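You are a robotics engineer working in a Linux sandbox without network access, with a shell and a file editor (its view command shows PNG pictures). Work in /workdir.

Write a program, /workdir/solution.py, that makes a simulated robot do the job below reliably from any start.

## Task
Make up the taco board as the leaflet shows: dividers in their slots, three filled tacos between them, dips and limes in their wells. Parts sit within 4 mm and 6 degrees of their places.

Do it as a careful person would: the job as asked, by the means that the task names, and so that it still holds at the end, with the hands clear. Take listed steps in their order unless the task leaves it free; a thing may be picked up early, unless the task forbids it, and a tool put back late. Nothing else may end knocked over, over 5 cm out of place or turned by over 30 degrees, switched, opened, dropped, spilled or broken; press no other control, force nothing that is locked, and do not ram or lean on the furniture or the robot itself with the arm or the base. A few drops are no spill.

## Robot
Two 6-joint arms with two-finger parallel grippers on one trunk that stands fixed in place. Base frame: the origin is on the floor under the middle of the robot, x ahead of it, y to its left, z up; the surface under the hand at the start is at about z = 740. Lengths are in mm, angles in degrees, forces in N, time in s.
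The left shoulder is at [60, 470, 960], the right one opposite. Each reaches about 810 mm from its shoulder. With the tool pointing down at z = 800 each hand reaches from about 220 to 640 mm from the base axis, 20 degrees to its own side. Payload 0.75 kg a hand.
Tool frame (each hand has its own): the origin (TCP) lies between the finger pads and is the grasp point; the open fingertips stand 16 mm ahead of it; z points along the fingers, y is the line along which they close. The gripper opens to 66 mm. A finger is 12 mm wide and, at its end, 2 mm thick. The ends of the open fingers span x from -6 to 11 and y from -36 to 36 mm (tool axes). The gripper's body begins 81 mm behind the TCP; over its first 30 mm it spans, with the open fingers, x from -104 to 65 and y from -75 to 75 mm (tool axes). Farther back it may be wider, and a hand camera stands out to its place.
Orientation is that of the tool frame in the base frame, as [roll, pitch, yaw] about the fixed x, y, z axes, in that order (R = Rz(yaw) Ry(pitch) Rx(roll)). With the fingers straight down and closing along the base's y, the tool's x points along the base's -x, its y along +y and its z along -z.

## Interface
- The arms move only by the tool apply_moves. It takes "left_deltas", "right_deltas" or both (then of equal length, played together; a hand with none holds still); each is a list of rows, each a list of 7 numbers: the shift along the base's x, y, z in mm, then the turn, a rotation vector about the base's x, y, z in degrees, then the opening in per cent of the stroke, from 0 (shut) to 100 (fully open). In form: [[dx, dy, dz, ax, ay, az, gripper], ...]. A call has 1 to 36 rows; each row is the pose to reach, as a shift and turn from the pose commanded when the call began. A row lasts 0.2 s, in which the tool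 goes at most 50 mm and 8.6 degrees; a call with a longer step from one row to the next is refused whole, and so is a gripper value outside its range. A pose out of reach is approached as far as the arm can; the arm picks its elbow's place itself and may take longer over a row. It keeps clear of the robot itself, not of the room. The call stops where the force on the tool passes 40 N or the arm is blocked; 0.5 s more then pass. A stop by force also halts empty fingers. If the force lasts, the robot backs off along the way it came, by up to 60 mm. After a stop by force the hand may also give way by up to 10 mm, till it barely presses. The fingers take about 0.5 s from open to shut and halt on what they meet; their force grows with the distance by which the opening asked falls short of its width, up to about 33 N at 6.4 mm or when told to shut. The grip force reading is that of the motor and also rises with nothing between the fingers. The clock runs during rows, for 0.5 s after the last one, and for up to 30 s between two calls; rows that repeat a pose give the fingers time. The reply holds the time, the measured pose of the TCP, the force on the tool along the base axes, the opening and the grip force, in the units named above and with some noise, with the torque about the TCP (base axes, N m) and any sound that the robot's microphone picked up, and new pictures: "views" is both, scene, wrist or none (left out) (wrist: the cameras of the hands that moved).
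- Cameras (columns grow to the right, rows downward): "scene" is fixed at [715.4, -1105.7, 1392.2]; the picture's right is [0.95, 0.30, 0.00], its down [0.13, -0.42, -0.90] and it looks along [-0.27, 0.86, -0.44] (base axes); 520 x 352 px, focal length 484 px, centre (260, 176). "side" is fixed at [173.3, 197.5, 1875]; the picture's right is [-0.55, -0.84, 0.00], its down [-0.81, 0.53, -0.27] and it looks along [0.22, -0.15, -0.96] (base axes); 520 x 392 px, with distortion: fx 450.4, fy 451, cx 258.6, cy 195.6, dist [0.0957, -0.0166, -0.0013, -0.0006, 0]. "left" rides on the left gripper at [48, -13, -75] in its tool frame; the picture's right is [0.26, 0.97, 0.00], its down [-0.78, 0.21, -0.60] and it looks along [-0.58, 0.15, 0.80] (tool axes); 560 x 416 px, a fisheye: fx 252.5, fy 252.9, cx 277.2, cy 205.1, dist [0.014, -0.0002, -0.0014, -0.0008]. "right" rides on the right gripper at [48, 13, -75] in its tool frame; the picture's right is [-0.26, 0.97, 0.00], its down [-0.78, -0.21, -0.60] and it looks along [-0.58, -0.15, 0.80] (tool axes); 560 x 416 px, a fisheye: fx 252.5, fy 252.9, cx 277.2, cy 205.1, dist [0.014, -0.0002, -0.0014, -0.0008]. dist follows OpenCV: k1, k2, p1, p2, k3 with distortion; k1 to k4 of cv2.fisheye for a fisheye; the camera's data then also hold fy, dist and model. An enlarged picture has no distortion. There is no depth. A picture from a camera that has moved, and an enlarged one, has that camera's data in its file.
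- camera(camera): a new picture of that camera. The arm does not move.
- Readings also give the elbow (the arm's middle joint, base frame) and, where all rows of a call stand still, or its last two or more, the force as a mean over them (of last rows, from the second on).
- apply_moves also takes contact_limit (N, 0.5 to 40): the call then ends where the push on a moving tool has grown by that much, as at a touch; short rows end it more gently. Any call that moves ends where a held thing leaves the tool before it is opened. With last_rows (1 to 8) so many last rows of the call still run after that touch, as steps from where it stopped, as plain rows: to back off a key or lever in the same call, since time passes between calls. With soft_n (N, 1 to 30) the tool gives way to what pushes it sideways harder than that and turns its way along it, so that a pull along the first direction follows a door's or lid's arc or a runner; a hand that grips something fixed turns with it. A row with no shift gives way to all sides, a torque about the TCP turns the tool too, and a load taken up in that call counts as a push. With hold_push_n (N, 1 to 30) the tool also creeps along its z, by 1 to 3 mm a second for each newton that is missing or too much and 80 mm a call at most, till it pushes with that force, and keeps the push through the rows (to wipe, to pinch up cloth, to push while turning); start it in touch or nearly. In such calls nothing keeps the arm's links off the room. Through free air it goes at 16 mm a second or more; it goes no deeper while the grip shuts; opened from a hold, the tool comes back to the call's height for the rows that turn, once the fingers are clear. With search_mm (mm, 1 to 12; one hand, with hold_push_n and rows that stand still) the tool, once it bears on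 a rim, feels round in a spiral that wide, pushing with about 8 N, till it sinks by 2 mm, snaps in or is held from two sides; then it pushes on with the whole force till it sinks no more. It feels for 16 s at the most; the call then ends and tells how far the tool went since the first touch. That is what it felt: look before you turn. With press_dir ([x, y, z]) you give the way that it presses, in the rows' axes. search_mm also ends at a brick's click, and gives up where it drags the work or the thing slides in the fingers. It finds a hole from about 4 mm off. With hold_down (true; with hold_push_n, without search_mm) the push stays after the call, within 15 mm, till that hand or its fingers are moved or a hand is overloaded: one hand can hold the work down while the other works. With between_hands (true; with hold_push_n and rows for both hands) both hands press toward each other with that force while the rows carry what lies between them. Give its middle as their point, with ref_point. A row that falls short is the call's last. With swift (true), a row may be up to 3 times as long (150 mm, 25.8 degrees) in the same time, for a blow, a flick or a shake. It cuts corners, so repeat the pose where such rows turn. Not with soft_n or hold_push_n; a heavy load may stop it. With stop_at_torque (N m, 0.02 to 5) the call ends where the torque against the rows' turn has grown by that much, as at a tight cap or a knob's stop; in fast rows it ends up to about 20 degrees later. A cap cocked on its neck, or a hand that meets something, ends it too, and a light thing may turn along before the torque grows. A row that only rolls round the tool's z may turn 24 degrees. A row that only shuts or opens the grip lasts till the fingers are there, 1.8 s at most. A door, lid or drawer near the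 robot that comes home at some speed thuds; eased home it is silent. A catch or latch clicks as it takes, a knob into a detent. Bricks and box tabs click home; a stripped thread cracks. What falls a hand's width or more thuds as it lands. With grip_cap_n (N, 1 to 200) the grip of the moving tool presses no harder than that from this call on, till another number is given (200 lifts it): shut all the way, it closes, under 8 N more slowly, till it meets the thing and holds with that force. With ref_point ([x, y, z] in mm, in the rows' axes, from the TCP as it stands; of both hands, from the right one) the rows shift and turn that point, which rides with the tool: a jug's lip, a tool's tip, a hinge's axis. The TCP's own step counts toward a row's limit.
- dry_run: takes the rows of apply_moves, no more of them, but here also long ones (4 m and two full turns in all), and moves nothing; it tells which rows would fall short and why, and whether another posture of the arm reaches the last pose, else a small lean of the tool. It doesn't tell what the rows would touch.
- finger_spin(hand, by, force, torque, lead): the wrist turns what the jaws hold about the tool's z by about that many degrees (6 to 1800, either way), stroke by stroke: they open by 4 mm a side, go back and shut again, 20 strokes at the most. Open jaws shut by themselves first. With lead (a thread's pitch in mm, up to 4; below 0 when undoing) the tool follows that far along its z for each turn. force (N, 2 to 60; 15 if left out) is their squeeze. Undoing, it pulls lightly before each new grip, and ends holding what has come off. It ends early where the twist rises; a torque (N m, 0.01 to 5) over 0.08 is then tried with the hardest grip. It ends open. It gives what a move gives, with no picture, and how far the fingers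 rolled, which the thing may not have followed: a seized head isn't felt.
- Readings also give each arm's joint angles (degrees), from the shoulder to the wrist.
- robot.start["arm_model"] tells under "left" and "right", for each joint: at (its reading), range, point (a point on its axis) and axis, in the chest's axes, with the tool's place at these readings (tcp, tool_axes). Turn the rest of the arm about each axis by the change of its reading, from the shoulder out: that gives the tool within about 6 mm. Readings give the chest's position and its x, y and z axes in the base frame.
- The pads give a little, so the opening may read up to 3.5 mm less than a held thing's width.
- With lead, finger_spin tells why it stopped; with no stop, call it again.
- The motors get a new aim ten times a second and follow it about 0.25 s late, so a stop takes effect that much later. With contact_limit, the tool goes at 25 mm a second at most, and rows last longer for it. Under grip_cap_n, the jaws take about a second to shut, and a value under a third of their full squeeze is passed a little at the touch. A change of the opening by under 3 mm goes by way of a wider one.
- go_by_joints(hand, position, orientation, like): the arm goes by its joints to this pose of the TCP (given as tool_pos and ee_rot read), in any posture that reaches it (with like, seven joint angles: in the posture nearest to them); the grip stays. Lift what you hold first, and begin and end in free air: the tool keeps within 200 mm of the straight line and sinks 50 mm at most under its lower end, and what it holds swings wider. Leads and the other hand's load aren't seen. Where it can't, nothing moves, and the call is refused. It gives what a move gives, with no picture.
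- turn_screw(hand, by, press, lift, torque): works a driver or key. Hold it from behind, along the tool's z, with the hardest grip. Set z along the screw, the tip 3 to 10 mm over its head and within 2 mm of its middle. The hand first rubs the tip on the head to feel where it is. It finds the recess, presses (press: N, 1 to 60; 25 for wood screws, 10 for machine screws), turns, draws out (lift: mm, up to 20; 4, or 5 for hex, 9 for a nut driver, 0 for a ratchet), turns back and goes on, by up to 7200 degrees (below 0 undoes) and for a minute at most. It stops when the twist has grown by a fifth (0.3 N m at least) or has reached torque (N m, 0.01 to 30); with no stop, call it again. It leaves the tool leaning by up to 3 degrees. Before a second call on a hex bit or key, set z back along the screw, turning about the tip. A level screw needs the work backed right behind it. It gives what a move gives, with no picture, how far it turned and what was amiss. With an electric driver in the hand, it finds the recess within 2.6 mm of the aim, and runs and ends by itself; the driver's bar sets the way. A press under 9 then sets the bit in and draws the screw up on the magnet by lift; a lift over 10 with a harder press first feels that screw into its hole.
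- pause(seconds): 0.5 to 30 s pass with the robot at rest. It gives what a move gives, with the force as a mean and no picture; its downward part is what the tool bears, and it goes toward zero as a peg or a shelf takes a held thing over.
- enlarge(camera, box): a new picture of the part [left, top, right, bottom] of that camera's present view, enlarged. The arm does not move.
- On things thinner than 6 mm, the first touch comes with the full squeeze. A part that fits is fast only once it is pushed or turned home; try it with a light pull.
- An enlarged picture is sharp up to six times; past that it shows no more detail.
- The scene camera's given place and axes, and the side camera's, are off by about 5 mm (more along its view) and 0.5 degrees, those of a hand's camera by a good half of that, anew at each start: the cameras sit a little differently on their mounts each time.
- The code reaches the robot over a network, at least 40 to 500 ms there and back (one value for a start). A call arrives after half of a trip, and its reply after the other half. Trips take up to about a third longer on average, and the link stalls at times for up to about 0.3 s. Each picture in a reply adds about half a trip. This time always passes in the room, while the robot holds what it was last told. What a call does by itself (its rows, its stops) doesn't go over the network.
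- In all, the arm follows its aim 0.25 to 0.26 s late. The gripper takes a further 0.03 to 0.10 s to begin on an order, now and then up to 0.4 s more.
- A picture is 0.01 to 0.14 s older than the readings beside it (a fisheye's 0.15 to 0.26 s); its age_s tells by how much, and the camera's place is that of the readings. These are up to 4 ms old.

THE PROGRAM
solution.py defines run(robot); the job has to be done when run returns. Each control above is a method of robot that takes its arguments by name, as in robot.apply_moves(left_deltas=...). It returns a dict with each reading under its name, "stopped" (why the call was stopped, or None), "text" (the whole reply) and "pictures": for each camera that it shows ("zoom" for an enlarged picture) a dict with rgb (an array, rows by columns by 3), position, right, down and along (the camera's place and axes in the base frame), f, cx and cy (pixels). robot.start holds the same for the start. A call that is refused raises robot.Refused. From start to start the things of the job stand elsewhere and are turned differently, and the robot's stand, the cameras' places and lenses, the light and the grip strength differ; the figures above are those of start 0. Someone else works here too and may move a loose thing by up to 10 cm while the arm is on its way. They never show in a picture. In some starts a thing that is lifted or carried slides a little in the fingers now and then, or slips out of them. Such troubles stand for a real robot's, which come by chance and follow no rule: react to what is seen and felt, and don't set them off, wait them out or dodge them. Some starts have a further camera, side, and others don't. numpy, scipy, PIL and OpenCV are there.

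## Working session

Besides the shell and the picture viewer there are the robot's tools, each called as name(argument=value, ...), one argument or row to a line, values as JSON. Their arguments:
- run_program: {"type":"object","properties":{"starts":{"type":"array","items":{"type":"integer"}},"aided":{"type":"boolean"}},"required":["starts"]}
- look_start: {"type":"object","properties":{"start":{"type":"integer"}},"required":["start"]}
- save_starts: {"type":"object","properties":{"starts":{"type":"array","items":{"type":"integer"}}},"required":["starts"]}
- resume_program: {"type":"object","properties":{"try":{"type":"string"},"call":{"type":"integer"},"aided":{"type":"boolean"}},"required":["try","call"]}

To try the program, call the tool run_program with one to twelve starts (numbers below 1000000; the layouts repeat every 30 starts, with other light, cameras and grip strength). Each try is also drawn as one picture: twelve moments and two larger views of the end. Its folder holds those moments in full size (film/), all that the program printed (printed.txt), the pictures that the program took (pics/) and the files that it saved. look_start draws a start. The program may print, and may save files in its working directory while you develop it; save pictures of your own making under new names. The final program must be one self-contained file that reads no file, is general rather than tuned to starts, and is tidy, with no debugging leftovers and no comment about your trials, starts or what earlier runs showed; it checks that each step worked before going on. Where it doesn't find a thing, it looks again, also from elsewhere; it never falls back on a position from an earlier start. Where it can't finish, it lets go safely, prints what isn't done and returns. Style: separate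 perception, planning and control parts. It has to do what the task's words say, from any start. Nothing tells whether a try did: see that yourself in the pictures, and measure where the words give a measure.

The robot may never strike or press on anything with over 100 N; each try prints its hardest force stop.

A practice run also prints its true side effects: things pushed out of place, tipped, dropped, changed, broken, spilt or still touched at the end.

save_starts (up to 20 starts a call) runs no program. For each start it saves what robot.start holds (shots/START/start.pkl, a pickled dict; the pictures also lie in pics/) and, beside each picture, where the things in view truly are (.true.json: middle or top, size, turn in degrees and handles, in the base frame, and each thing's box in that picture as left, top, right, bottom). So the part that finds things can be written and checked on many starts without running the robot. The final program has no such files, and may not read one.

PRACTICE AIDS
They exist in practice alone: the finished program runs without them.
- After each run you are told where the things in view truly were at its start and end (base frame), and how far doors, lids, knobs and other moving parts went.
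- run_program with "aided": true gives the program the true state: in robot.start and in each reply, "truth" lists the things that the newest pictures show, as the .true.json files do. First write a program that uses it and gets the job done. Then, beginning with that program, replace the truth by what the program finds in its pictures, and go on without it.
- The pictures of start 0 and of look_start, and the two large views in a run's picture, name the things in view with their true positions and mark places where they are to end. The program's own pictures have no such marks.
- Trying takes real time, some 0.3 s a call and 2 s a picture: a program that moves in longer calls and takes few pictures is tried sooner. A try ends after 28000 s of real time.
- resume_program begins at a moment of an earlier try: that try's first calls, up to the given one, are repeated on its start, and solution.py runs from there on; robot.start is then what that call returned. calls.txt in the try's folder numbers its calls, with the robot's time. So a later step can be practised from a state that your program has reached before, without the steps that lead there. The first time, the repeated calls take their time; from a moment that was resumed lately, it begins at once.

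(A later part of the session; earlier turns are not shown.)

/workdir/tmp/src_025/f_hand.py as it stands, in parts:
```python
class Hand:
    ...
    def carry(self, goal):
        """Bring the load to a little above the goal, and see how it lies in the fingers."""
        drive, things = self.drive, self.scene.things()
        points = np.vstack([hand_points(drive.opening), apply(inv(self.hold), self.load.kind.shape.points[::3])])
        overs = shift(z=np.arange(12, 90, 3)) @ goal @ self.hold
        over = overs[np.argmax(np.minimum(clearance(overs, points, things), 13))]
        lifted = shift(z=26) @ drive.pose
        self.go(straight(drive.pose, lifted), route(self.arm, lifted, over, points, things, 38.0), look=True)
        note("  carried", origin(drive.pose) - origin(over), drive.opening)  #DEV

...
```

```bash
cd /workdir && cat src/d_perception.py
```

```text
# =============================================================================
# Perception
# =============================================================================

BOARD_COLOUR = np.array([143.0, 100.0, 73.0])

# Typical colours of each material, from shaded to glaring, under a light that gives the board its colour.
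SWATCHES = {
    "beech": [(120, 92, 60), (149, 128, 96), (221, 180, 124), (244, 210, 154), (255, 240, 190)],
    "maize": [(100, 72, 15), (132, 88, 14), (142, 105, 31), (188, 150, 56), (225, 185, 65), (236, 216, 112)],
    "meat": [(68, 36, 25), (110, 54, 29), (136, 72, 46), (150, 90, 70), (185, 105, 68)],
    "cheese": [(140, 88, 20), (203, 140, 42), (243, 177, 70), (252, 195, 95), (255, 221, 116), (255, 248, 155),
               (255, 252, 190)],
    "red": [(146, 35, 20), (175, 58, 33), (220, 80, 45), (236, 105, 62), (252, 132, 96), (253, 160, 120)],
    "green": [(45, 72, 15), (70, 130, 35), (107, 142, 51), (180, 208, 85), (212, 224, 122), (236, 245, 165),
              (246, 254, 195)],
    "white": [(164, 151, 136), (185, 180, 178), (230, 216, 199), (220, 228, 240), (254, 252, 244)],
    "walnut": [(60, 38, 25), (94, 65, 49), (142, 93, 62), (146, 104, 78), (130, 102, 90), (185, 130, 95)],
    "grey": [(73, 70, 68), (98, 97, 98), (131, 128, 127), (129, 131, 142), (170, 168, 174)],
    "table": [(133, 102, 70), (151, 109, 66), (189, 147, 96), (194, 159, 116), (220, 172, 115)],
    "plastic": [(45, 75, 100), (70, 110, 145), (110, 150, 195), (185, 125, 135), (135, 85, 90)],
    "dark": [(45, 43, 43), (20, 20, 20)],
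}
BACKGROUNDS = ("walnut", "grey", "table")
OPPONENT = np.array([[1 / 3, 1 / 3, 1 / 3], [1.0, -1.0, 0.0], [0.0, 1.0, -1.0]], np.float32)
COLOUR_SPREAD = np.array([0.25, 0.05, 0.09])


def opponent(rgb):
    """Brightness, redness and yellowness on a logarithmic scale."""
    return np.log(np.asarray(rgb, np.float32) + 15) @ OPPONENT.T


def material_tables():
    """For each material, how likely each cell of the colour cube is to show it."""
    cells = opponent(grid(*[np.arange(3, 256, 6)] * 3)) / COLOUR_SPREAD
    likeness = {name: np.max([(1 + ((cells - swatch) ** 2).sum(1) / 8) ** -5
                              for swatch in opponent(swatches) / COLOUR_SPREAD], 0)
                for name, swatches in SWATCHES.items()}
    rivalry = {name: value * (1.0 if name in BACKGROUNDS else 0.15) for name, value in likeness.items()}
    total = sum(rivalry.values()) + 1e-3
    return {name: (value / (value + total - rivalry[name])).astype(np.float32) for name, value in likeness.items()}


MATERIALS = material_tables()

FINGER_WEDGE = np.array([[side * (7 + 0.25 * z), y, z] for z in (-0.7, 68.0)
                         for y in (0.085 * z, 2.5 + 0.42 * z) for side in (1, -1)])
FINGER_ROOT = np.array([[side * x, y, z] for x, z in ((20, 56), (26, 59), (27.5, 64), (25, 72), (20, 115))
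                        for y in (6, 29) for side in (1, -1)])


def placed_planes(planes, pose):
    normals = planes[:, :3] @ pose[:3, :3].T
    return np.column_stack([normals, planes[:, 3] - normals @ origin(pose)])


def hits(planes, eye, points, before=1.0):
    """Whether the lines of sight enter a convex piece before that share of the way to the points."""
    slopes = (points - eye) @ planes[:, :3].T + 1e-9
    shares = -(planes[:, :3] @ eye + planes[:, 3]) / slopes
    entry = np.where(slopes < 0, shares, 0).max(1)
    return entry < np.minimum(np.where(slopes > 0, shares, np.inf).min(1), before)


def sample(image, pixels):
    flat = pixels.reshape(-1, pixels.shape[-2], 2).astype(np.float32)
    values = cv2.remap(image, flat, None, cv2.INTER_LINEAR, borderMode=cv2.BORDER_REPLICATE)
    return values.reshape(pixels.shape[:-1] + image.shape[2:])


@dataclass(eq=False)
class Thing:
    """A thing where it stands, and the poses in which a hand has failed to move it."""

    kind: Kind
    pose: np.ndarray
    failures: list = field(default_factory=list)

    @property
    def middle(self):
        return apply(self.pose, np.array([[0, 0, self.kind.shape.size[Z] / 2]]))[0]

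    @property
    def top(self):
        return apply(self.pose, self.kind.shape.corners)[:, Z].max()


class View:
    """One picture of a hand's fisheye camera, and where it was taken from."""

    FIELD = 1.07

    def __init__(self, arm, joints, opening, picture):
        self.arm, self.joints, self.opening, self.rgb = arm, joints, opening, picture["rgb"]
        self.focal = np.array([picture["f"], picture.get("fy", picture["f"])])
        self.centre = np.array([picture["cx"], picture["cy"]])
        self.distortion = np.append(np.asarray(picture["dist"])[::-1], 1.0)
        self.tones = opponent(cv2.GaussianBlur(self.rgb.astype(np.float32), (0, 0), 0.6)) * np.float32([1, 2, 1.2])
        across, down = (cv2.Sobel(self.tones, -1, *order, scale=1 / 8) for order in ((1, 0), (0, 1)))
        doubled = np.dstack([(across ** 2 - down ** 2).sum(2), 2 * (across * down).sum(2)])
        self.grain = cv2.GaussianBlur(doubled / (norm(doubled, axis=2, keepdims=True) + 0.04 ** 2), (0, 0), 0.8)
        self.refresh()

    def refresh(self):
        """Take over the arm's present calibration and white balance."""
        self.hand, self.camera = self.arm.hand(self.joints), self.arm.camera(self.joints)
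        self.eye = origin(self.camera)
        balanced = np.where(self.rgb < 250, np.minimum(self.rgb * self.arm.balance, 255), self.rgb)
        self.cells = (balanced // 6).astype(np.int32) @ np.int32([43 * 43, 43, 1])
        rows, columns = np.indices(self.rgb.shape[:2])
        free = (norm((np.dstack([columns, rows]) - self.centre) / self.focal, axis=2) < self.FIELD).astype(np.uint8)
        for piece, side in itertools.product((FINGER_WEDGE, FINGER_ROOT), (1, -1)):
            corners = apply(self.hand, (piece + [0, self.opening / 2, 0]) * [1, side, 1])
            pixels = self.project((corners + corners[:, None]).reshape(-1, 3) / 2)
            cv2.fillConvexPoly(free, cv2.convexHull(pixels.round().astype(np.int32)), 0)
        self.free = cv2.erode(free, np.ones((7, 7)), borderValue=0).astype(np.float32)

    def project(self, points):
        local = (points - self.eye) @ self.camera[:3, :3]
        off_axis = np.maximum(np.hypot(local[..., 0], local[..., 1]), 1e-9)
        angle = np.minimum(np.arctan2(off_axis, local[..., 2]), 1.5)
        stretch = angle * np.polyval(self.distortion, angle ** 2) / off_axis
        return local[..., :2] * stretch[..., None] * self.focal + self.centre

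    def material(self, names):
        """How likely each pixel is to show one of the materials; on the wooden table, beech stands out only as brighter."""
        likely = sum(MATERIALS.get(name, 0) for name in names)[self.cells]
        if "bright wood" in names:
            excess = self.tones[..., 0] - cv2.blur(self.tones[..., 0], (41, 41))
            likely = np.maximum(likely, MATERIALS["table"][self.cells] * np.clip(6 * excess, 0, 1))
        return likely

    def shows(self, points, others=()):
        """Which points lie in the picture, hidden by neither the fingers nor the other things."""
        shown = sample(self.free, self.project(points)) > 0.9
        centre = points.mean(0)
        sight, extent = centre - self.eye, norm(points - centre, axis=1).max()
        for thing in others:
            nearest = self.eye + sight * np.clip((thing.middle - self.eye) @ sight / (sight @ sight), 0, 1)
            if norm(thing.middle - nearest) < extent + norm(thing.kind.shape.size) / 2:
                for planes in thing.kind.shape.planes:
                    shown &= ~hits(placed_planes(planes, thing.pose) - [0, 0, 0, 0.5], self.eye, points, 0.985)
        return shown


class Contour:
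    """The edges of a shape as a view would show them, and how they move with its pose."""

    def __init__(self, view, kind, pose, others):
        shape = kind.shape
        eye = apply(inv(pose), view.eye[None])[0]
        sights = unit(eye - shape.points)
        facing = np.einsum("nij,nj->ni", shape.normals, sights)
        boundary = (facing[:, 0] > 0) != (facing[:, 1] > 0)
        index = np.flatnonzero(boundary | (shape.sharp & (facing.min(1) > np.where(shape.rims, 0, 0.12))))
        for planes in shape.planes:
            index = index[~hits(planes + [0, 0, 0, 0.1], eye, shape.points[index], 1.0)]
        shown = view.shows(apply(pose, shape.points[index]), others)
        self.share = shown.mean()
        index = index[shown]
        self.count = len(index)
        points, self.rims = shape.points[index], shape.rims[index]
        outward = unit(np.cross(shape.directions[index], sights[index]))
        outward *= np.where((outward * shape.normals[index, 1]).sum(1) * self.rims
                            + (outward * shape.normals[index].sum(1)).sum(1) * ~self.rims < 0, -1, 1)[:, None]
        self.outline = boundary[index] & ~self.rims
        for planes in shape.planes:
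            self.outline &= ~hits(planes, eye, points + outward, np.inf)
        bisectors = shape.normals[index].sum(1)
        points = points + shape.edge_radius * (np.where(boundary[index, None], outward, unit(bisectors))
                                               - 2 * bisectors / (bisectors ** 2).sum(1, keepdims=True))
        self.pixels = view.project(apply(pose, points))
        by_shift = np.stack([view.project(apply(pose, points + axis * 0.1)) - self.pixels
                             for axis in np.eye(3)], -1) / 0.1
        self.motion = np.concatenate([by_shift, np.radians(np.cross(points[:, None], by_shift))], -1)
        along = np.einsum("nij,nj->ni", by_shift, shape.directions[index])
        self.weights = np.minimum(norm(along, axis=1) * 1.5, 1.0)
        self.along = unit(along)
        self.across = self.along[:, ::-1] * [1, -1]
        self.across *= np.sign(np.einsum("ni,nij,nj->n", self.across, by_shift, outward))[:, None]

    def likeness(self, view, material, steps):
        """How well the picture's edges and colours agree with the contour after each step."""
        pixels = self.pixels + (self.motion @ steps.T).transpose(2, 0, 1)
        x, y = self.across.T
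        score = (sample(view.grain, pixels) * np.column_stack([x * x - y * y, 2 * x * y])).sum(2)
        if self.outline.any():
            rim, across = pixels[:, self.outline], 2.0 * self.across[self.outline]
            score[:, self.outline] += sample(material, rim - across) - sample(material, rim + across)
        return score @ self.weights / self.weights.sum()

    def colours(self, material):
        """How much the picture shows of a material within the outline, and around it."""
        if not self.outline.any():
            return 0.0, 0.0
        rim, across = self.pixels[self.outline], self.across[self.outline]
        inside = rim + (rim.mean(0) - rim) * np.array([0.15, 0.35, 0.6])[:, None, None]
        return sample(material, inside).mean(), sample(material, rim + 4 * across).mean()

    def edges(self, view, material, reach):
        """Offsets and strengths of the picture's edges on a line across each sample."""
        offsets = np.arange(-reach - 2, reach + 2.1, 0.5)
        lines = self.pixels[:, None] + offsets[:, None] * self.across[:, None]
        tones = sum(sample(view.tones, lines + side * self.along[:, None]) for side in (-1.2, 0, 1.2)) / 3
        slope = np.gradient(tones, 0.5, axis=1)
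        strength = np.where(self.rims[:, None], -slope[..., 0], norm(slope, axis=2))
        before, at, after = strength[:, 3:-5], strength[:, 4:-4], strength[:, 5:-3]
        peaks = (at >= before) & (at > after) & (at > 0)
        places = offsets[4:-4] + 0.25 * (before - after) / np.minimum(before - 2 * at + after, -1e-6) * peaks
        own = sample(material, lines)
        fitting = np.where(self.outline[:, None], np.clip(0.6 + own[:, :-8] - own[:, 8:], 0.15, 1.0), 0.8)
        return places, peaks * fitting * at ** 2 / (at ** 2 + 0.028 ** 2)


@dataclass
class Match:
    """A pose found in a view.

    It tells how firmly the pose is fixed (information), how much of the thing shows (share), how well its edges
    fit (support), how its colour stands out from what is around (colour), and how much of it has that colour (inside).
    """

    pose: np.ndarray
    information: np.ndarray = field(default_factory=lambda: np.zeros((6, 6)))
    share: float = 0.0
    support: float = 0.0
    colour: float = 0.0
    inside: float = 0.0

    @property
    def quality(self):
        return self.support + 0.7 * self.colour

    @property
    def convincing(self):
        """Enough for a thing that is expected here; with clear edges, its colour need not stand out."""
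        return self.share > 0.3 and (self.support > 0.22 and self.quality > 0.47 or self.support > 0.32 and self.inside > 0.4)


def search(views, kind, pose, others, span):
    """The best pose on a grid of steps within the span along each of the six axes."""
    contours = {view: contour for view in views if (contour := Contour(view, kind, pose, others)).count >= 8}
    if not contours:
        return pose
    pace = np.max([np.sqrt((contour.motion ** 2).sum(1).mean(0)) for contour in contours.values()], 0)
    counts = np.minimum(np.ceil(np.asarray(span) * pace / 1.5), 9).astype(int)
    steps = grid(*[np.linspace(-limit, limit, 2 * count + 1) for limit, count in zip(span, counts)])
    scores = np.mean([contour.likeness(view, view.material(kind.colours), steps) for view, contour in contours.items()], 0)
    return nudged(pose, steps[np.argmax(scores - 0.03 * ((steps / np.maximum(span, 1e-9)) ** 2).sum(1))])


def fit(view, kind, pose, others, spread, expected=None, reaches=(4.0, 2.5, 2.0)):
    """Move the pose till its edges lie on the picture's, held near the expected pose by the spread."""
    material = view.material(kind.colours)
    expected = pose if expected is None else expected
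    stiffness = np.diag(1 / np.square(spread))
    for reach in reaches:
        contour = Contour(view, kind, pose, others)
        if contour.count < 8:
            return Match(pose)
        places, strengths = contour.edges(view, material, reach)
        motion = np.einsum("ni,nij->nj", contour.across, contour.motion)
        astray, step, rows = step_between(expected, pose), np.zeros(6), np.arange(contour.count)
        for width in reach * np.array([0.7, 0.5, 0.4]):
            nearness = strengths / (1 + ((places - (motion @ step)[:, None]) / width) ** 2) ** 2
            best = nearness.argmax(1)
            weighted = motion.T * nearness[rows, best] * contour.weights
            step = np.linalg.solve(weighted @ motion + stiffness, weighted @ places[rows, best] - stiffness @ astray)
        pose = nudged(pose, step)
    inside, around = contour.colours(material)
    colour = inside - around
    if kind is DIVIDER and origin(pose)[Z] < TABLE + TRAY_FLOOR / 2:
        colour = max(colour, 0.35 * contour.colours(np.minimum(view.material(("beech", "table")), 1))[0])
    support = np.average(nearness.max(1), weights=contour.weights)
    return Match(pose, weighted @ motion, contour.share, support, colour, inside)


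def floor_heights(points, things):
    """The height of the table, tray or board beneath each point."""
    heights = np.full(len(points), TABLE)
    for thing in things:
        if thing.kind in FLOORS:
            over = (abs(apply(inv(thing.pose), points)[:, :2]) < thing.kind.shape.size[:2] / 2).all(1)
            heights[over] = TABLE + FLOORS[thing.kind]
    return heights


def grounded(pose, things):
    return level(pose, floor_heights(origin(pose)[None], things)[0])


def on_its_side(kind, pose):
    """The pose of a filling that lies on its side where it was thought to lie flat."""
    _, width, height = kind.shape.size
    return pose @ shift(z=width / 2) @ turn(X, -90) @ shift(z=-height / 2)


def coverage(colours, points, views):
    """How surely the views, the steepest above all, show these colours at the points."""
    total, weight = 0.0, 1e-3
    for view in views:
        pixels = view.project(points)
        trust = sample(view.free, pixels) * unit(view.eye - points)[..., Z] ** 4
        total, weight = total + trust * sample(view.material(colours), pixels), weight + trust
    return (total / weight).astype(np.float32)


def bare_table(views, things):
    """Points between the trays and the board around which the views show nothing but the table and known things."""
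    points = grid(np.arange(250, 520, 16), np.arange(-224, 225, 16), [TABLE])
    around = points[:, None] + grid(*[np.arange(-40, 41, 10)] * 2, [0])
    bounds = hull_planes(np.vstack([apply(thing.pose, thing.kind.shape.corners)[:, :2]
                                    for thing in things if thing.kind in FLOORS]))
    within = (points[:, :2] @ bounds[:, :2].T + bounds[:, 2]).max(1) < 0
    explained = coverage(("table",), around, views) > 0.3
    for thing in things:
        explained |= (abs(apply(inv(thing.pose), around)[..., :2]) < thing.kind.shape.size[:2] / 2 + 12).all(2)
    return points[within & (explained.mean(1) > 0.9) & (floor_heights(points, things) == TABLE)]


def likely_poses(kind, views, most, things=()):
    """Poses at which the views show a patch of the kind's colour and outline."""
    shape = kind.shape
    pitch = max(3.0, shape.radius / 30)
    xs, ys = np.arange(130, 950, pitch), np.arange(-760, 900, pitch)
    points = grid(xs, ys, [shape.size[Z] * (0.6 if kind is SHELL else 1.0)])
    points[:, Z] += floor_heights(points, things)
    plan = coverage(kind.face or kind.colours, points.reshape(len(xs), len(ys), 3), views)
    yaws = np.arange(0, kind.period or 1, np.clip(600 / shape.radius, 4, 15))
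    half = int(shape.radius / pitch) + 4
    responses = []
    for yaw in yaws:
        inside = np.zeros((2 * half + 1,) * 2, np.float32)
        outline = shape.footprint @ turn(Z, yaw)[:2, :2].T / pitch + half
        cv2.fillConvexPoly(inside, (outline[:, ::-1] * 16).round().astype(np.int32), 1, shift=4)
        around = cv2.dilate(inside, np.ones((5, 5))) - inside
        responses.append(cv2.filter2D(plan, -1, inside / inside.sum() - around / around.sum()))
    best, best_yaw = np.max(responses, 0), np.argmax(responses, 0)
    poses = []
    while len(poses) < most and best.max() > 0.08:
        i, j = np.unravel_index(best.argmax(), best.shape)
        poses.append(grounded(shift(xs[i], ys[j]) @ turn(Z, yaws[best_yaw[i, j]]), things))
        cv2.circle(best, (int(j), int(i)), int(0.7 * shape.radius / pitch), 0, -1)
    return poses
```

```bash
cd /workdir && cat src/f_control.py tmp/t18.py tmp/dev.py tmp/res.py; cat src/z_dev.py
```

```text
# =============================================================================
# Control
# =============================================================================

class Setback(Exception):
    """A step did not work, and the job goes on from a new look."""


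class Shifted(Setback):
    """Seen from near, things stand otherwise than the move was planned for."""


class BoardAstray(Setback):
    """The board isn't where it was."""


class Drive:
    """Moves one arm along paths of true hand poses, making up for sag and joint friction.

    A joint stands still until its order lies beyond a certain play, so each order leads
    its joint by that play.  A Kalman filter learns from the readings what is left over:
    the offset of the robot's commanded pose, more sag, more play, and the load's weight.
    """

    ROW_SHIFT, ROW_TURN, MOST_ROWS = 48.0, 8.3, 36
    OFFSET, SAG, PLAY, LOAD = slice(0, 6), slice(6, 12), slice(12, 18), slice(18, 19)
    SOFTNESS = np.degrees([1, 1, 1, 4, 4, 4]) / 140e3
    NOISE = np.array([0.35] * 3 + [0.16] * 3)

    def __init__(self, robot, model):
        self.robot, self.model, self.side = robot, model, model.side
        self.grip = STROKE
        self.sense, self.learnt = np.zeros(6), np.zeros(19)
        self.doubt = np.diag([1.5, 1.5, 2.0, 0.4, 0.4, 0.3] + [0.02, 0.1, 0.1, 0.05, 0.05, 0.02]
                             + [0.03, 0.08, 0.05, 0.04, 0.04, 0.04] + [0.0]) ** 2
        self._read(robot.start)
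        self.order = self._order_for(self.joints) + [0, 0.31, 0.07, 0, 0, 0]

    @property
    def pose(self):
        return self.model.hand(self.joints)

    def follow(self, *legs, openings=None, look=False, free=True):
        """Go along the legs, each with its opening; free says that the hand is to end without touching."""
        rows, joints, travel = [], self.joints, np.zeros(6)
        for leg, opening in zip(legs, openings or [self.grip] * len(legs)):
            aims = self.model.joints_for(leg)
            for index, aim in enumerate(aims):
                ahead = aims[index:] - joints
                ahead = ahead[(abs(ahead) > 0.025).argmax(0), range(6)]
                sense = np.where(abs(ahead) > 0.025, np.sign(ahead), self.sense if index else 0)
                changed, self.sense = sense != self.sense, sense
                if index == 0 and changed.any():
                    rows.append(np.append(self._order_for(joints), opening))
                travel = np.where(changed, 0, travel) + abs(aim - joints)
                joints = aim
                rows.append(np.append(self._order_for(joints), opening))
        self._send(rows + rows[-1:] * (2 if look else 1), look)
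        if free and not self.stopped and abs(self.joints - joints).max() < 8.0:
            self._learn((travel > 0.15) & (self.sense != 0))

    def settle(self, pose, play):
        """Correct the hand's pose till it is no farther than that to the side of the given one."""
        for _ in range(3):
            gap = origin(self.pose) - origin(pose)
            if self.stopped or max(norm(gap[:2]), abs(gap[Z]) / 2.5, norm(step_between(pose, self.pose)[3:])) < play:
                return
            self.follow(straight(self.pose, pose))
            note("   settle", gap, origin(self.pose) - origin(pose))  #DEV

    def set_fingers(self, opening, force=None):
        self._send([np.append(self.order, opening)] * 3, **({} if force is None else {"grip_cap_n": force}))

    def expect_load(self, weight):
        """Make up for this weight from now on; one below zero presses down."""
        self._forget(self.LOAD, 0.5 * max(weight, 0))
        self.learnt[self.LOAD] = weight

    def _tool(self, joints):
        return self.model.forward(joints) @ inv(TOOL_TO_HAND)

    def _jacobian(self, joints):
        """The tool's shift in the base's axes and turn in its own, for a degree of each joint."""
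        here, moved = self._tool(joints), self._tool(joints + 0.01 * np.eye(6))
        return np.hstack([origin(moved) - origin(here), step_between(here, moved)[:, 3:]]).T / 0.01

    def _effects(self, jacobian):
        """What each state of the filter adds to the orders."""
        return np.column_stack([-inv(jacobian), np.eye(6), np.diag(self.sense), np.degrees(jacobian[Z]) * self.SOFTNESS])

    def _order_for(self, joints):
        play = [0.14, 0.76 + 0.57 * np.sin(np.radians(joints[1])), 0.35, 0.08, 0.15, 0.13]
        return joints - self.model.sag(joints) + self.sense * play + self._effects(self._jacobian(joints)) @ self.learnt

    def _learn(self, moved):
        effects = self._effects(self._jacobian(self.joints))[moved]
        noise = effects[:, self.OFFSET] * self.NOISE
        self.doubt[self.SAG, self.SAG] += np.diag([0.004, 0.02, 0.015, 0.01, 0.01, 0.005]) ** 2
        spread = effects @ self.doubt @ effects.T + noise @ noise.T + 0.03 ** 2 * np.eye(len(effects))
        surprise = (self.order - self._order_for(self.joints))[moved]
        gain = self.doubt @ effects.T @ inv(spread) / max(1.0, surprise @ inv(spread) @ surprise / 20)
        self.learnt += gain @ surprise
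        self.doubt -= gain @ effects @ self.doubt
        offset = self.learnt[self.OFFSET]
        tool = shift(*offset[:3]) @ nudged(self._tool(self.order), offset * [0, 0, 0, 1, 1, 1])
        self.order, self.learnt[self.OFFSET] = self.model.inverse(tool @ TOOL_TO_HAND), 0

    def _forget(self, states, spread):
        self.doubt[states], self.doubt[:, states] = 0, 0
        self.doubt[states, states] = np.diag(np.atleast_1d(spread)) ** 2

    def _doubt_order(self):
        self._forget(self.OFFSET, [10.0, 10.0, 14.0, 2.0, 2.0, 1.0])

    def _read(self, reply):
        self.joints = self.model.inverse(self.model.read_pose(reply))
        self.opening = reply[self.side + "_opening"]
        self.picture = (reply.get("pictures") or {}).get(self.side)
        self.stopped = bool(reply.get("stopped")) or "out of reach" in reply.get("text", "")
        self.lost_hold = "left the tool" in reply.get("text", "")
        if self.stopped:
            self.order = self._order_for(self.joints)
            self._doubt_order()

    def _send(self, aims, look=False, **options):
        rows, last = [], self.order
        for *order, opening in aims:
            step = step_between(self._tool(last), self._tool(np.array(order)))
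            pieces = int(max(norm(step[:3]) / self.ROW_SHIFT, norm(step[3:]) / self.ROW_TURN)) + 1
            rows += [np.append(row, opening) for row in np.linspace(last, order, pieces + (pieces > 2) + 1)[1:]]
            last = np.array(order)
        for first in range(0, len(rows), self.MOST_ROWS):
            batch = np.array(rows[first:first + self.MOST_ROWS])
            start, poses = self._tool(self.order), self._tool(batch[:, :6])
            turns = Rotation.from_matrix(poses[:, :3, :3] @ start[:3, :3].T).as_rotvec(degrees=True)
            deltas = np.column_stack([origin(poses) - origin(start), turns, np.minimum(batch[:, 6] / STROKE, 1) * 100])
            views = "wrist" if look and first + self.MOST_ROWS >= len(rows) else "none"
            try:
                reply = self.robot.apply_moves(**{self.side + "_deltas": deltas.tolist()}, views=views, **options)
            except self.robot.Refused as refusal:
                raise Setback(f"a move was refused ({refusal})") from refusal
            self.order, self.grip = batch[-1, :6], batch[-1, 6]
            self._read(reply)
            if self.stopped:
                return
from dev import *
def zfit(v,k,pose,oth):
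    spin=1.0 if k.period else 1e-3
    start=search([v],k,pose,oth,[4,4,8,0,0,0]); return fit(v,k,start,oth,[8,8,4,0.1,0.1,7*spin],pose,(4,2.5,2,2))
for r in sys.argv[1:]:
    st,V,S=load_run(r); o=[]; L=open(glob.glob(f'runs/{r}*/log.txt')[0]).read().splitlines(); ks=[]
    for l in L:
        if '] move' in l: ks=[]
        if ' locate ' in l: ks.append(int(l.split('#')[1].split()[0]))
        if 'gripped' in l and len(ks)>=2:
            zs=[]
            for k in ks[-2:]:
                s=S[k]; v,kind,oth=sk_view(st,V,s); z0=s['expected'][2,3]; m=zfit(v,kind,at_height(s['pose'],z0),oth); zs.append(m.pose[2,3]-z0)
            g=float(l.split()[3]); o.append(f"{s['side'][0].upper()}{kind.name[:2]}{zs[0]:+.0f}{zs[1]:+.0f}"+('!' if g>GRIPS[kind].width+4 or g<5 else '')); ks=[]
    print(r[-3:],*o)
import sys,pickle,glob,time,os; sys.path.insert(0,'/workdir/tmp')
from mont import mont
for _f in sorted(glob.glob('/workdir/src/[a-y]_*.py')): exec(compile(open(_f).read(),_f,'exec'))
np.set_printoptions(precision=2,suppress=True,linewidth=220)
NAMES={'taco board':BOARD,'taco divider':DIVIDER,'stand-up shell':SHELL,'taco meat portion':MEAT,'cheese stick':CHEESE,'tomato slice':TOMATO,'avocado slice':AVOCADO}
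def true_things(tr): return [Thing(NAMES[t['name']],shift(*t['centre'][:2],t['foot_top_z'][0])@turn(Z,t['yaw']+90)) for t in tr if t['name'] in NAMES]
def draw(view,things,scale=1,crop=None,text=None,others=None,col=(255,0,255)):
    im=cv2.resize(view.rgb[:,:,::-1],None,fx=scale,fy=scale,interpolation=cv2.INTER_CUBIC)
    for t in things:
        c=Contour(view,t.kind,t.pose,[o for o in (things if others is None else others) if o is not t])
        for p,o in zip(c.pixels,c.outline):
            x,y=np.round((p+.5)*scale-.5).astype(int); im[y:y+1+(scale>1.9),x:x+1+(scale>1.9)]=col if o else (255,255,0)
    if crop is not None:
        P,r=crop; c=(view.project(P[None])[0]*scale); im=cv2.getRectSubPix(im,(r,r),(float(round(c[0]))+.5,float(round(c[1]))+.5))
    if text: cv2.putText(im,text,(2,12),0,.42,(0,0,0),3); cv2.putText(im,text,(2,12),0,.42,(255,255,255),1)
    return im
def survey_runs():
    E=pickle.load(open('/workdir/tmp/boot.pkl','rb'))
    for f in sorted(glob.glob('runs/00[89]_*/log.pkl')):
        st,L=pickle.load(open(f,'rb')); arms={s:ArmModel(s,st) for s in('left','right')}
        for s,a in arms.items(): a.errors=np.delete(E[f,s],[6,7,8])
        yield f[14:16],st,arms,L
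def mkviews(arms,L): return [View(arms[l['side']],l['joints'],l['opening'],l['picture']) for l in L]
def cal_runs(only=None):
    C=pickle.load(open('/workdir/tmp/cal2.pkl','rb'))
    for f in sorted(glob.glob('runs/00[89]_*/log.pkl')):
        name=f[14:16]
        if only and name not in only: continue
        st,L=pickle.load(open(f,'rb')); arms={s:ArmModel(s,st) for s in('left','right')}; b,E=C[name]
        for s,a in arms.items(): a.errors,a.balance=E[s]
        T=true_things(st['truth']); M=b@inv(T[0].pose)
        for t in T: t.pose=M@t.pose
        yield name,arms,T,mkviews(arms,L)
def ortho(V,z=750,pitch=1.5):
    xs, ys = np.arange(950,130,-pitch), np.arange(900,-860,-pitch); P=grid(xs,ys,[z]).reshape(len(xs),len(ys),3); tot=0;w=1e-12
    for v in V:
        p=v.project(P); t=sample(v.free,p)*((v.eye[Z]-z)/norm(v.eye-P,axis=2))**20; tot=tot+t[...,None]*sample(v.rgb,p)*v.arm.balance; w=w+t
    return np.clip(tot/w[...,None],0,255).astype(np.uint8)[:,:,::-1].copy(),lambda p:np.round(np.stack([(900-p[...,1])/pitch,(950-p[...,0])/pitch],-1)).astype(np.int32)
class Zoom(View):
    def __init__(self,p):
        self.p=p; View.__init__(self,None,None,66,dict(p,dist=[0,0,0,0]))
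    def refresh(self):
        p=self.p; c=shift(*p['position']); u,_,v=np.linalg.svd(np.transpose([p['right'],p['down'],p['along']])); c[:3,:3]=u@v
        self.camera=c; self.eye=origin(c); self.cells=(self.rgb//6).astype(np.int32)@np.int32([43*43,43,1]); self.free=cv2.erode(np.ones(self.rgb.shape[:2],np.float32),np.ones((7,7)),borderValue=0)
    def project(self,P):
        l=(P-self.eye)@self.camera[:3,:3]; return l[...,:2]/np.maximum(l[...,2:],1)*self.focal+self.centre
    def ground(self,u,v,z):
        d=self.camera[:3,:3]@np.r_[(np.array([u,v])-self.centre)/self.focal,1]; return self.eye+d*(z-self.eye[2])/d[2]
KN={k.name:k for k in(BOARD,TRAY,BINS,WALL,BEAM,ARM_FOOT,LEAFLET,DIVIDER,SHELL,MEAT,CHEESE,TOMATO,AVOCADO,LIME,CREAM,SALSA)}
def furn(name): return [Thing(KN[n],p) for n,p in pickle.load(open('/workdir/tmp/furn.pkl','rb'))[name]]
import json
def layout_truth(n):
    R={}
    for f in glob.glob(f'/workdir/shots/{n}/pics/*.true.json'):
        for t in json.load(open(f))['things']: R[t['name'],tuple(t['centre'])]=t
    return list(R.values())
def note(*a): pass
def sketch(*a): pass
def load_run(r):
    f=open(glob.glob(f'/workdir/runs/{r}*/views.pkl')[0],'rb'); st=pickle.load(f); V={}; S={}
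    try:
        while True:
            d=pickle.load(f)
            if d['tag']=='view': V[d['n']]=d
            elif d['tag']=='state': st.setdefault('states',{})[d['n']]=d
            else: S[d['k']]=d
    except (EOFError,pickle.UnpicklingError): pass
    return st,V,S
def sk_view(st,V,s):
    a=ArmModel(s['side'],st if 'mount' not in s else dict(st,pictures={s['side']:dict(position=[0,0,0],right=[1,0,0],down=[0,1,0],along=[0,0,1])})); a.nominal_mount=s.get('mount',a.nominal_mount); a.errors,a.balance=s['errors'],s['balance']; d=V[s['n']]; v=View(a,d['joints'],d['opening'],d['picture']); v.truth=d['truth']
    return v,KN[s['kind']],[Thing(KN[n],p) for n,p in s['others']]
def sk_draw(v,k,pose,oth,text,size=300):
    P=v.project(apply(pose,k.shape.corners)); r=min(max(np.ptp(P,axis=0).max()*1.25,120),416); c=np.clip((P.max(0)+P.min(0))/2,r/2,[560-r/2,416-r/2]); sc=size/r
    im=cv2.warpAffine(v.rgb[:,:,::-1],np.array([[sc,0,size/2-sc*c[0]],[0,sc,size/2-sc*c[1]]]),(size,size),flags=cv2.INTER_CUBIC); C=Contour(v,k,pose,oth)
    for p,o in zip(C.pixels,C.outline):
        x,y=np.round((p-c)*sc+size/2-.5).astype(int)
        if 0<=x<size and 0<=y<size: im[y:y+2,x:x+2]=(255,0,255) if o else (255,200,0)
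    cv2.putText(im,text,(2,12),0,.42,(0,0,0),3); cv2.putText(im,text,(2,12),0,.42,(255,255,255),1); return im

def state_scene(st,n):
    s=st['states'][max(k for k in st['states'] if k<=n)]; arms=[]
    for side in('right','left'):
        a=ArmModel(side,dict(st,pictures={side:dict(position=[0,0,0],right=[1,0,0],down=[0,1,0],along=[0,0,1])})); a.errors,a.balance,a.nominal_mount,_=s['arms'][side]; arms.append(a)
    sc=Scene(leaflet_steps()); T=lambda ts:[Thing(KN[k],p,f) for k,p,f in ts]
    sc.set_board(s['home']); sc.board.pose,sc.bare,sc.furniture,sc.loose=s['board'],s['bare'],T(s['furniture']),T(s['loose']); sc.placed={sc.places[i]:Thing(sc.places[i].kind,p) for i,p in s['placed'].items()}
    return arms,sc
def save_state(j): pass
from dev import *
import base64
st,V,S=load_run(sys.argv[1]); n=max(k for k in st['states'] if k<=int(sys.argv[2])); os.system('./build.sh')
s=open('solution.py').read().replace('_STATE = None','_STATE = %r'%base64.b64encode(pickle.dumps(st['states'][n]))); open('solution.py','w').write(s); print('resume at call',n)


import pickle, time
np.set_printoptions(precision=1, suppress=True, linewidth=200)
_LIMIT = 2200
_OUT = open("log.txt", "w"); _PK = open("views.pkl", "wb"); _S = dict(n=0, t=0, truth=None, k=0)
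def note(*a):
    print(f"[{_S['n']} {_S['t']:.0f}s]", *[round(float(x), 2) if isinstance(x, (float, np.floating)) else x for x in a], file=_OUT, flush=True)
_print = print
def print(*a, **k):
    if not k: note("PRINT", *a)
    else: _print(*a, **k)
def note_move(m):
    note("move", m.part.kind.name, m.arm.side, m.manner + ("-final" if m.final else ""), m.cost, m.opening, origin(m.part.pose), origin(m.goal), Rotation.from_matrix(m.grasp[:3, :3]).as_euler("ZXY", True), origin(m.grasp))
def sketch(tag, view, kind, expected, match, others):
    _S["k"] += 1
    note(f"   #{_S['k']}", tag, kind.name, step_between(expected, match.pose), match.support, match.colour, match.share)
    pickle.dump(dict(k=_S["k"], n=view.n, tag=tag, side=view.arm.side, mount=view.arm.nominal_mount, errors=view.arm.errors, balance=view.arm.balance, kind=kind.name,
                     expected=expected, pose=match.pose, support=match.support, others=[(t.kind.name, t.pose) for t in others]), _PK); _PK.flush()
_read0, _view0, _run0 = Drive._read, View.__init__, run
def _read(self, reply):
    _read0(self, reply); _S["t"] = reply["time"]; _S["truth"] = reply.get("truth")
    if reply["time"] > 0: _S["n"] += 1
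    if reply["time"] > _LIMIT: raise RuntimeError("dev time limit")
    heard = [l for l in reply.get("text", "").splitlines() if not l.startswith(("time", "left_", "right_", "left joints", "right joints", "chest", "stops so far"))]
    if reply.get("stopped") or any(w in l for l in heard for w in ("sound", "heard", "short", "felt", "touch", "reach", "slip", "left the")): note("  !!", " / ".join(heard)[:500])
def _view(self, arm, joints, opening, picture):
    _view0(self, arm, joints, opening, picture); self.n = _S["n"]
    pickle.dump(dict(tag="view", n=self.n, side=arm.side, joints=joints, opening=opening, picture=dict(picture), truth=_S["truth"]), _PK)
Drive._read, View.__init__ = _read, _view
def run(robot):
    pickle.dump({k: v for k, v in robot.start.items()}, _PK); t0 = time.time()
    try: _run0(robot)
    except RuntimeError as e: _print("DEV STOP", e)
    finally: note("end; wall", time.time() - t0, "cpu", time.process_time()); _PK.flush()

_KINDS = {k.name: k for k in list(globals().values()) if isinstance(k, Kind)}
def save_state(job):
    sc = job.scene; T = lambda ts: [(t.kind.name, t.pose, t.failures) for t in ts]
    pickle.dump(dict(tag="state", n=_S["n"], k0=_S["k"], arms={a.side: (a.errors, a.balance, a.nominal_mount, {k: getattr(job.hands[a].drive, k) for k in ("order", "sense", "learnt", "doubt", "grip")}) for a in job.arms},
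        board=sc.board.pose, home=sc.board_home, bare=sc.bare, furniture=T(sc.furniture), loose=T(sc.loose), placed={sc.places.index(p): t.pose for p, t in sc.placed.items()}, abroad=[a.side for a in job.abroad]), _PK)
_STATE = None
_bearings0 = Job.get_bearings
def _bearings(job):
    if _STATE is None: return _bearings0(job)
    import base64; s = pickle.loads(base64.b64decode(_STATE)); sc = job.scene; T = lambda ts: [Thing(_KINDS[n], p, f) for n, p, f in ts]
    for a in job.arms:
        a.errors, a.balance, a.nominal_mount, d = s["arms"][a.side]; job.hands[a].drive.__dict__.update(d)
    sc.set_board(s["home"]); sc.board.pose, sc.bare, sc.furniture, sc.loose = s["board"], s["bare"], T(s["furniture"]), T(s["loose"])
    sc.placed = {sc.places[i]: Thing(sc.places[i].kind, p) for i, p in s["placed"].items()}; job.abroad = [a for a in job.arms if a.side in s["abroad"]]; _S["n"], _S["k"] = s["n"], s["k0"]
    return True
Job.get_bearings = _bearings
_arm0 = ArmModel.__init__
def _arm(self, side, start):
    if _STATE is not None: start = dict(start, pictures={side: dict(position=[0, 0, 0], right=[1, 0, 0], down=[0, 1, 0], along=[0, 0, 1])})
    _arm0(self, side, start)
ArmModel.__init__ = _arm

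_DROP = 0.0; _rng = np.random.default_rng()
_send0, _carry0 = Drive._send, Hand.carry
def _carry(self, goal):
    self.drive._drop = self.load.kind in FILLINGS and _rng.random() < _DROP
    _carry0(self, goal)
def _send(self, aims, look=False, **o):
    if not getattr(self, "_drop", False): return _send0(self, aims, look, **o)
    self._drop = False; k = int(_rng.uniform(0.4, 0.85) * len(aims)); aims = [np.append(a[:6], self.opening + 9 if i >= k else a[6]) for i, a in enumerate(aims[:k + 4])]
    _send0(self, aims); self.lost_hold = True; note("  DROPPED", origin(self.pose))
Drive._send, Hand.carry = _send, _carry
```

```bash
cd /workdir && export OMP_NUM_THREADS=1 && cd tmp && cd .. && PYTHONPATH=tmp python3 tmp/t18.py $(ls runs | grep '^025' | head -11); cat tmp/ed.py tmp/ev.sh; cat src/c_arm.py
```

```text
def sub(p,a,b,new):
    p='/workdir/src/'+p; s=open(p).read(); i=s.index(a); j=s.index(b,i+1) if b else len(s); open(p,'w').write(s[:i]+new+s[j:])
def rep(p,a,b):
    p='/workdir/src/'+p; s=open(p).read(); assert s.count(a)==1,(a,s.count(a)); open(p,'w').write(s.replace(a,b))
#!/bin/bash
# events of a run: each PRINT/!! with the move it belongs to
for r in "$@"; do for d in runs/$r; do echo "== $d"; awk '/\] move /{m=$0; sub(/ \[[^\[]*\]$/,"",m)} /#[0-9]+ /{k=$0; sub(/^\[[^\]]*\] +/,"",k)} /at grasp|gripped|down|dragged/{k=$0; sub(/^\[[^\]]*\] +/,"",k); g=k} /PRINT|!!|end;/{if(m!=""){print m; m=""}; print "     " $0 " <" ($0 ~ /missed/ ? g : k) ">"}' $d/log.txt | sed -e 's/  */ /g; s/\[ /[/g; s/Looking again: //; s/PRINT //' | cut -c1-${W:-170} | head -${N:-40}; done; done
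# =============================================================================
# Model of an arm
# =============================================================================

# The hand frame lies between the fingertips: z points back to the wrist, x away
# from the hand's camera, y along the closing line.
TOOL_TO_HAND = shift(z=16.0) @ turn(Y, 180.0)
UPPER_ARM, FOREARM, HAND_LENGTH = 305.9, 300.0, 215.7
STROKE = 66.0

# How far an arm may differ from its readings: joint zeros, place of the shoulder,
# place and turn of the hand's camera.
ERROR_SPREAD = np.array([1.5, 1.0, 1.0, 3.0, 2.0, 3.0] + [7.0, 7.0, 4.0] + [2.5, 2.5, 4.0] + [0.3] * 3)


class ArmModel:
    """Kinematics of one arm, as read from its motors and as it truly stands."""

    def __init__(self, side, start):
        self.side = side
        self.sign = 1 if side == "left" else -1
        self.shoulder = np.array([60.0, 470.0 * self.sign, 960.0])
        self.errors = np.zeros(len(ERROR_SPREAD))
        self.balance = np.ones(3)
        picture = start["pictures"][side]
        camera = shift(*picture["position"])
        camera[:3, :3] = Rotation.from_matrix(
            np.transpose([picture["right"], picture["down"], picture["along"]])).as_matrix()
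        self.nominal_mount = inv(self.read_pose(start)) @ camera

    def read_pose(self, reply):
        tool = shift(*reply[self.side + "_tool_pos"])
        tool[:3, :3] = Rotation.from_euler("xyz", reply[self.side + "_ee_rot"], degrees=True).as_matrix()
        return tool @ TOOL_TO_HAND

    def forward(self, joints):
        q = np.moveaxis(joints, -1, 0)
        return (shift(*self.shoulder) @ turn(Z, q[0]) @ turn(Y, q[1]) @ shift(z=UPPER_ARM)
                @ turn(Y, q[2]) @ shift(z=FOREARM) @ turn(Z, q[3]) @ turn(Y, q[4]) @ turn(Z, q[5])
                @ shift(z=HAND_LENGTH) @ turn(Y, 180.0))

    def inverse(self, pose):
        x, y, z = np.moveaxis(origin(pose) + HAND_LENGTH * pose[..., :3, Z] - self.shoulder, -1, 0)
        bend = (x * x + y * y + z * z - UPPER_ARM ** 2 - FOREARM ** 2) / (2 * UPPER_ARM * FOREARM)
        elbow = np.arccos(np.clip(bend, -1, 1))
        lift = np.arctan2(np.hypot(x, y), z) - np.arctan2(FOREARM * np.sin(elbow), UPPER_ARM + FOREARM * np.cos(elbow))
        swing = np.arctan2(y, x)
        wrist = turn(Y, -np.degrees(lift + elbow)) @ turn(Z, -np.degrees(swing)) @ pose @ turn(Y, 180.0)
        return np.degrees(np.stack([swing, lift, elbow,
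                                    np.arctan2(wrist[..., 1, 2], wrist[..., 0, 2]),
                                    np.arccos(np.clip(wrist[..., 2, 2], -1, 1)),
                                    np.arctan2(wrist[..., 2, 1], -wrist[..., 2, 0])], -1))

    def hand(self, joints, errors=None):
        """True pose of the hand at these joint readings."""
        errors = self.errors if errors is None else errors
        return shift(*errors[6:9]) @ self.forward(joints + errors[:6])

    def mount(self, errors=None):
        """True pose of the camera in the hand frame."""
        return nudged(self.nominal_mount, (self.errors if errors is None else errors)[9:])

    def camera(self, joints, errors=None):
        return self.hand(joints, errors) @ self.mount(errors)

    def joints_for(self, pose):
        """Joint readings at which the hand truly has this pose."""
        return self.inverse(shift(*-self.errors[6:9]) @ pose) - self.errors[:6]

    @staticmethod
    def sag(joints):
        """How far the arm's weight turns each joint beyond its order."""
        q = np.moveaxis(joints, -1, 0)
        angles = np.radians([q[1], q[1] + q[2], q[3], q[4]])
        (upper, fore, twist, bend), cos = np.sin(angles), np.cos(angles)
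        return np.stack([0 * upper, 0.1 + 1.05 * upper + 0.66 * fore, 0.39 * fore - 0.02, -0.64 * fore * twist * bend,
                         0.31 * (cos[1] * bend + fore * cos[2] * cos[3]), 0 * upper], -1)

    def slack(self, pose):
        """Degrees left to the nearest joint limit, stretched elbow or straight wrist."""
        joints = self.joints_for(pose)
        low = np.array([-80.0, -40.0, 15.0, -110.0, 10.0, -168.0])
        high = np.array([80.0, 80.5, 163.0, 110.0, 106.0, 168.0])
        return np.minimum(joints - low, high - joints).min(-1)

Traceback (most recent call last):
  File "/workdir/tmp/t18.py", line 1, in <module>
    from dev import *
  File "/workdir/tmp/dev.py", line 2, in <module>
    from mont import mont
  File "/workdir/tmp/mont.py", line 1, in <module>
    import sys, cv2, numpy as np
ModuleNotFoundError: No module named 'cv2'
```

```bash
cd /workdir && export OMP_NUM_THREADS=1 && python3 tmp/t18.py $(ls runs | grep '^025' | head -11)
```

```text
308 Ldi+1+1 Ldi+0+1 Ldi+1+0 Ldi+1+1 Lsh+0-1 Lsh-0-1 Lsh-1-2 Lsh-1-1 Rme+1+2 Lme+1+1 Rme+2+1 Rme+0+1 Rch+3+2 Lch+1+1 Rch+3+2 Rch+3+2 Lto-1-0 Lav-2-0 Rto+5+3 Rli-1-1 Rli+0-1 Rsa+0+0 Rcr+1+1
309 Ldi+2+1 Ldi+1+1 Ldi+2+2 Ldi+2+2 Rdi+1+1 Lsh+2+1 Lsh+1+1 Lsh-2-2 Lsh-2-3 Rme+1+2 Lme-1-1 Rme+1+2 Lme-1-2 Rme+3+2 Rch+3+2 Lch-1-1 Rch+3+3 Lch-1-1 Rch+3+1 Rto+0-0 Lto-1-3 Rav+2+0 Lav+1-2 Rto+1+1 Lto-1-1 Rli-1-0 Lli+2-2 Rli-2-1 Rsa+1+3 Rcr+1+1
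310 Ldi+2+1 Ldi+1+1 Ldi+1+1 Ldi+1+1 Lsh+0-0 Lsh+1+0 Lsh-0-0 Rme+2+2 Lme+0+2 Rme+1+1 Lme-0+1 Rme-0+1 Rch+3+2 Lch+1+1 Rch+3+2 Lch+1+0 Rch+3+2 Rto-0+1 Lto+1-1 Lav-1-1 Lav-0-1 Rto+3-1 Lto-4-2 Rli-2-1 Rli+0-2 Rsa+1+1 Rcr+0+1
311 Ldi+0-0 Ldi+1+0 Ldi+0+0 Ldi+1+1 Lsh-0-1 Lsh-0-1 Lsh-1-1 Rme+1+2 Lme+4+3 Rme+1+2 Lme+5+2 Rme+5+1 Lsh-1-2 Lme+0-1 Lme+2+2 Lsh-1-1 Lme+1+0 Lsh-1-1 Lme+2+1 Rch+3+2 Lch+1+1 Rch+2+3! Rch+2+3! Rch+3+3 Lch+1+1 Rch+2+3! Rch+2+3! Rch+2+2 Rto-0+0 Lto+1+0 Rav+0+1! Rav+0-1 Lav+2+0 Rto+2+1! Rto+3+1 Rli-1-1 Rli+1+1 Rsa+1+2 Rcr+1+1
312 Ldi+0+1 Ldi+0+1 Ldi+1+0 Ldi+0+0 Lsh-1-2 Lsh-1-1 Lsh-1-2 Rme+2+2 Lme+2+3 Rme+3+2 Lme+2+0 Lme-1-1 Lme-1-0 Rch+1+1 Lch-0+0 Rch+1+1 Lch-0+0 Rch+1+1 Lto+2-1 Rav+1+1 Lav+1+0 Rto+2+3 Lto+1-0 Rli-1-0 Rli-1-1 Rsa+1+2 Rcr+1+1
313 Ldi-0+0 Ldi+1+0 Ldi-0-0 Ldi-0-0 Lsh-2-2 Lsh-1-2 Lsh-1-2 Lsh-2-3 Rme-3-3 Lme+1+1 Rme-3-2 Lme+3+2 Rme-0-0 Lch+1+2 Rch+0-1 Lch+1+1 Rch+2-0 Rto-2-2 Lto+3+1 Rav-1-0 Lav+1+1 Rto+3+1 Lto+2-0 Rli-1-1 Rsa-0-1 Rcr-4-3
314 Ldi+1+1 Ldi+0+1 Ldi+1+1 Ldi+1+1 Lsh+0-0 Lsh+0-1 Lsh+0-1 Rme+2+1 Rme+2+1 Rme+0+1 Rch+2+1 Rch+3+2 Rch+3+2 Rto+1-2 Rav+3+1 Rto+1-1 Rli-1-2 Lli+0-0 Rli+0-2 Lli+0-0 Rsa+1+1 Rcr+1+2
315 Ldi-3-3 Ldi-1-1 Ldi-2-2 Ldi-3-2 Rdi-0-0 Lsh-3-4 Lsh-3-3 Lsh-3-3 Rme+3+2 Lme+2+2 Rme+2+3 Lme-0+0 Rme+0+0 Rch+3+2 Lch+2+2 Rch+3+2 Lch+2+2 Rch+5+3 Lch+2+2 Lto-0+1 Lav-2-1 Rto+3+1 Lto+2+1 Rli-1-1 Rli+1-0 Rsa+1+2 Rcr+1+2
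316 Ldi-1-0 Ldi-1-1 Ldi-1-1 Ldi-0-0 Lsh-1-1 Lsh-2-2 Lsh-1-2 Rme+2+1 Lme+0-0 Rme+2+1 Lme-1+0 Rme-1-1 Lme+0+0 Lsh-1-1 Lch-0+1 Rch+3+2 Lch+1+1 Rch+3+2 Rto+4+1 Lto+3+1 Lav-1-0 Lto+0+0 Rli-3-2 Rli+1-2 Rsa+0+1 Rcr+0+0
317 Ldi+0-0 Ldi-0+0 Ldi+0+0 Rdi-3-2 Ldi-0-0 Rdi-0-1
318 Ldi-0-0 Ldi-1-1 Ldi-1-1 Ldi-0-0 Lsh-1-2 Lsh-1-2 Lsh-1-2 Rme+2+3 Lme+1+1 Rme+4+3 Lme+3+0 Rme-1-2 Lme+1+1 Rch+3+2 Lch+1+1 Rch+4+3 Lch+2+1 Lch+2+1 Rch+3+2 Lch+2+1 Lto-0-0 Rav+1+1 Lav+1+1 Rto-2+0 Lto-3-3 Lli-2-1 Rli-0-2 Rsa+1+2 Rcr+1+2
```

```bash
cd /workdir && for d in runs/01[5-9]_* runs/02*; do [ -f $d/log.txt ] || continue; if grep -q DROPPED $d/log.txt; then continue; fi; n=$(grep -c '\] move' $d/log.txt); s=$(grep -E 'slipped out|has slid' $d/log.txt | sed -e 's/.*Looking again: the //; s/ out of the fingers.//; s/ in the fingers.//' | tr '\n' ';'); [ -n "$s" ] && echo "$(basename $d) $n $s"; done; ls runs | wc -l; cat runs/01[5-9]_*/log.txt runs/02*/log.txt | grep -c '\] move'
```

```text
016_start33 45 salsa dip slipped;
016_start37 33 tomato slice slipped;
016_start42 44 tomato slice slipped;cream dip slipped;
016_start90 54 salsa dip slipped;
019_start33 32 meat slipped;
020_start34 20 cheese slipped;
020_start48 48 meat slipped;cheese slipped;
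020_start62 36 cheese slipped;
024_start300 33 cream dip slipped;
024_start304 14 meat slipped;
024_start319 35 meat slipped;
025_start311 45 meat slipped;
025_start317 6 divider slipped;
025_start318 32 cheese slipped;
92
1661
```

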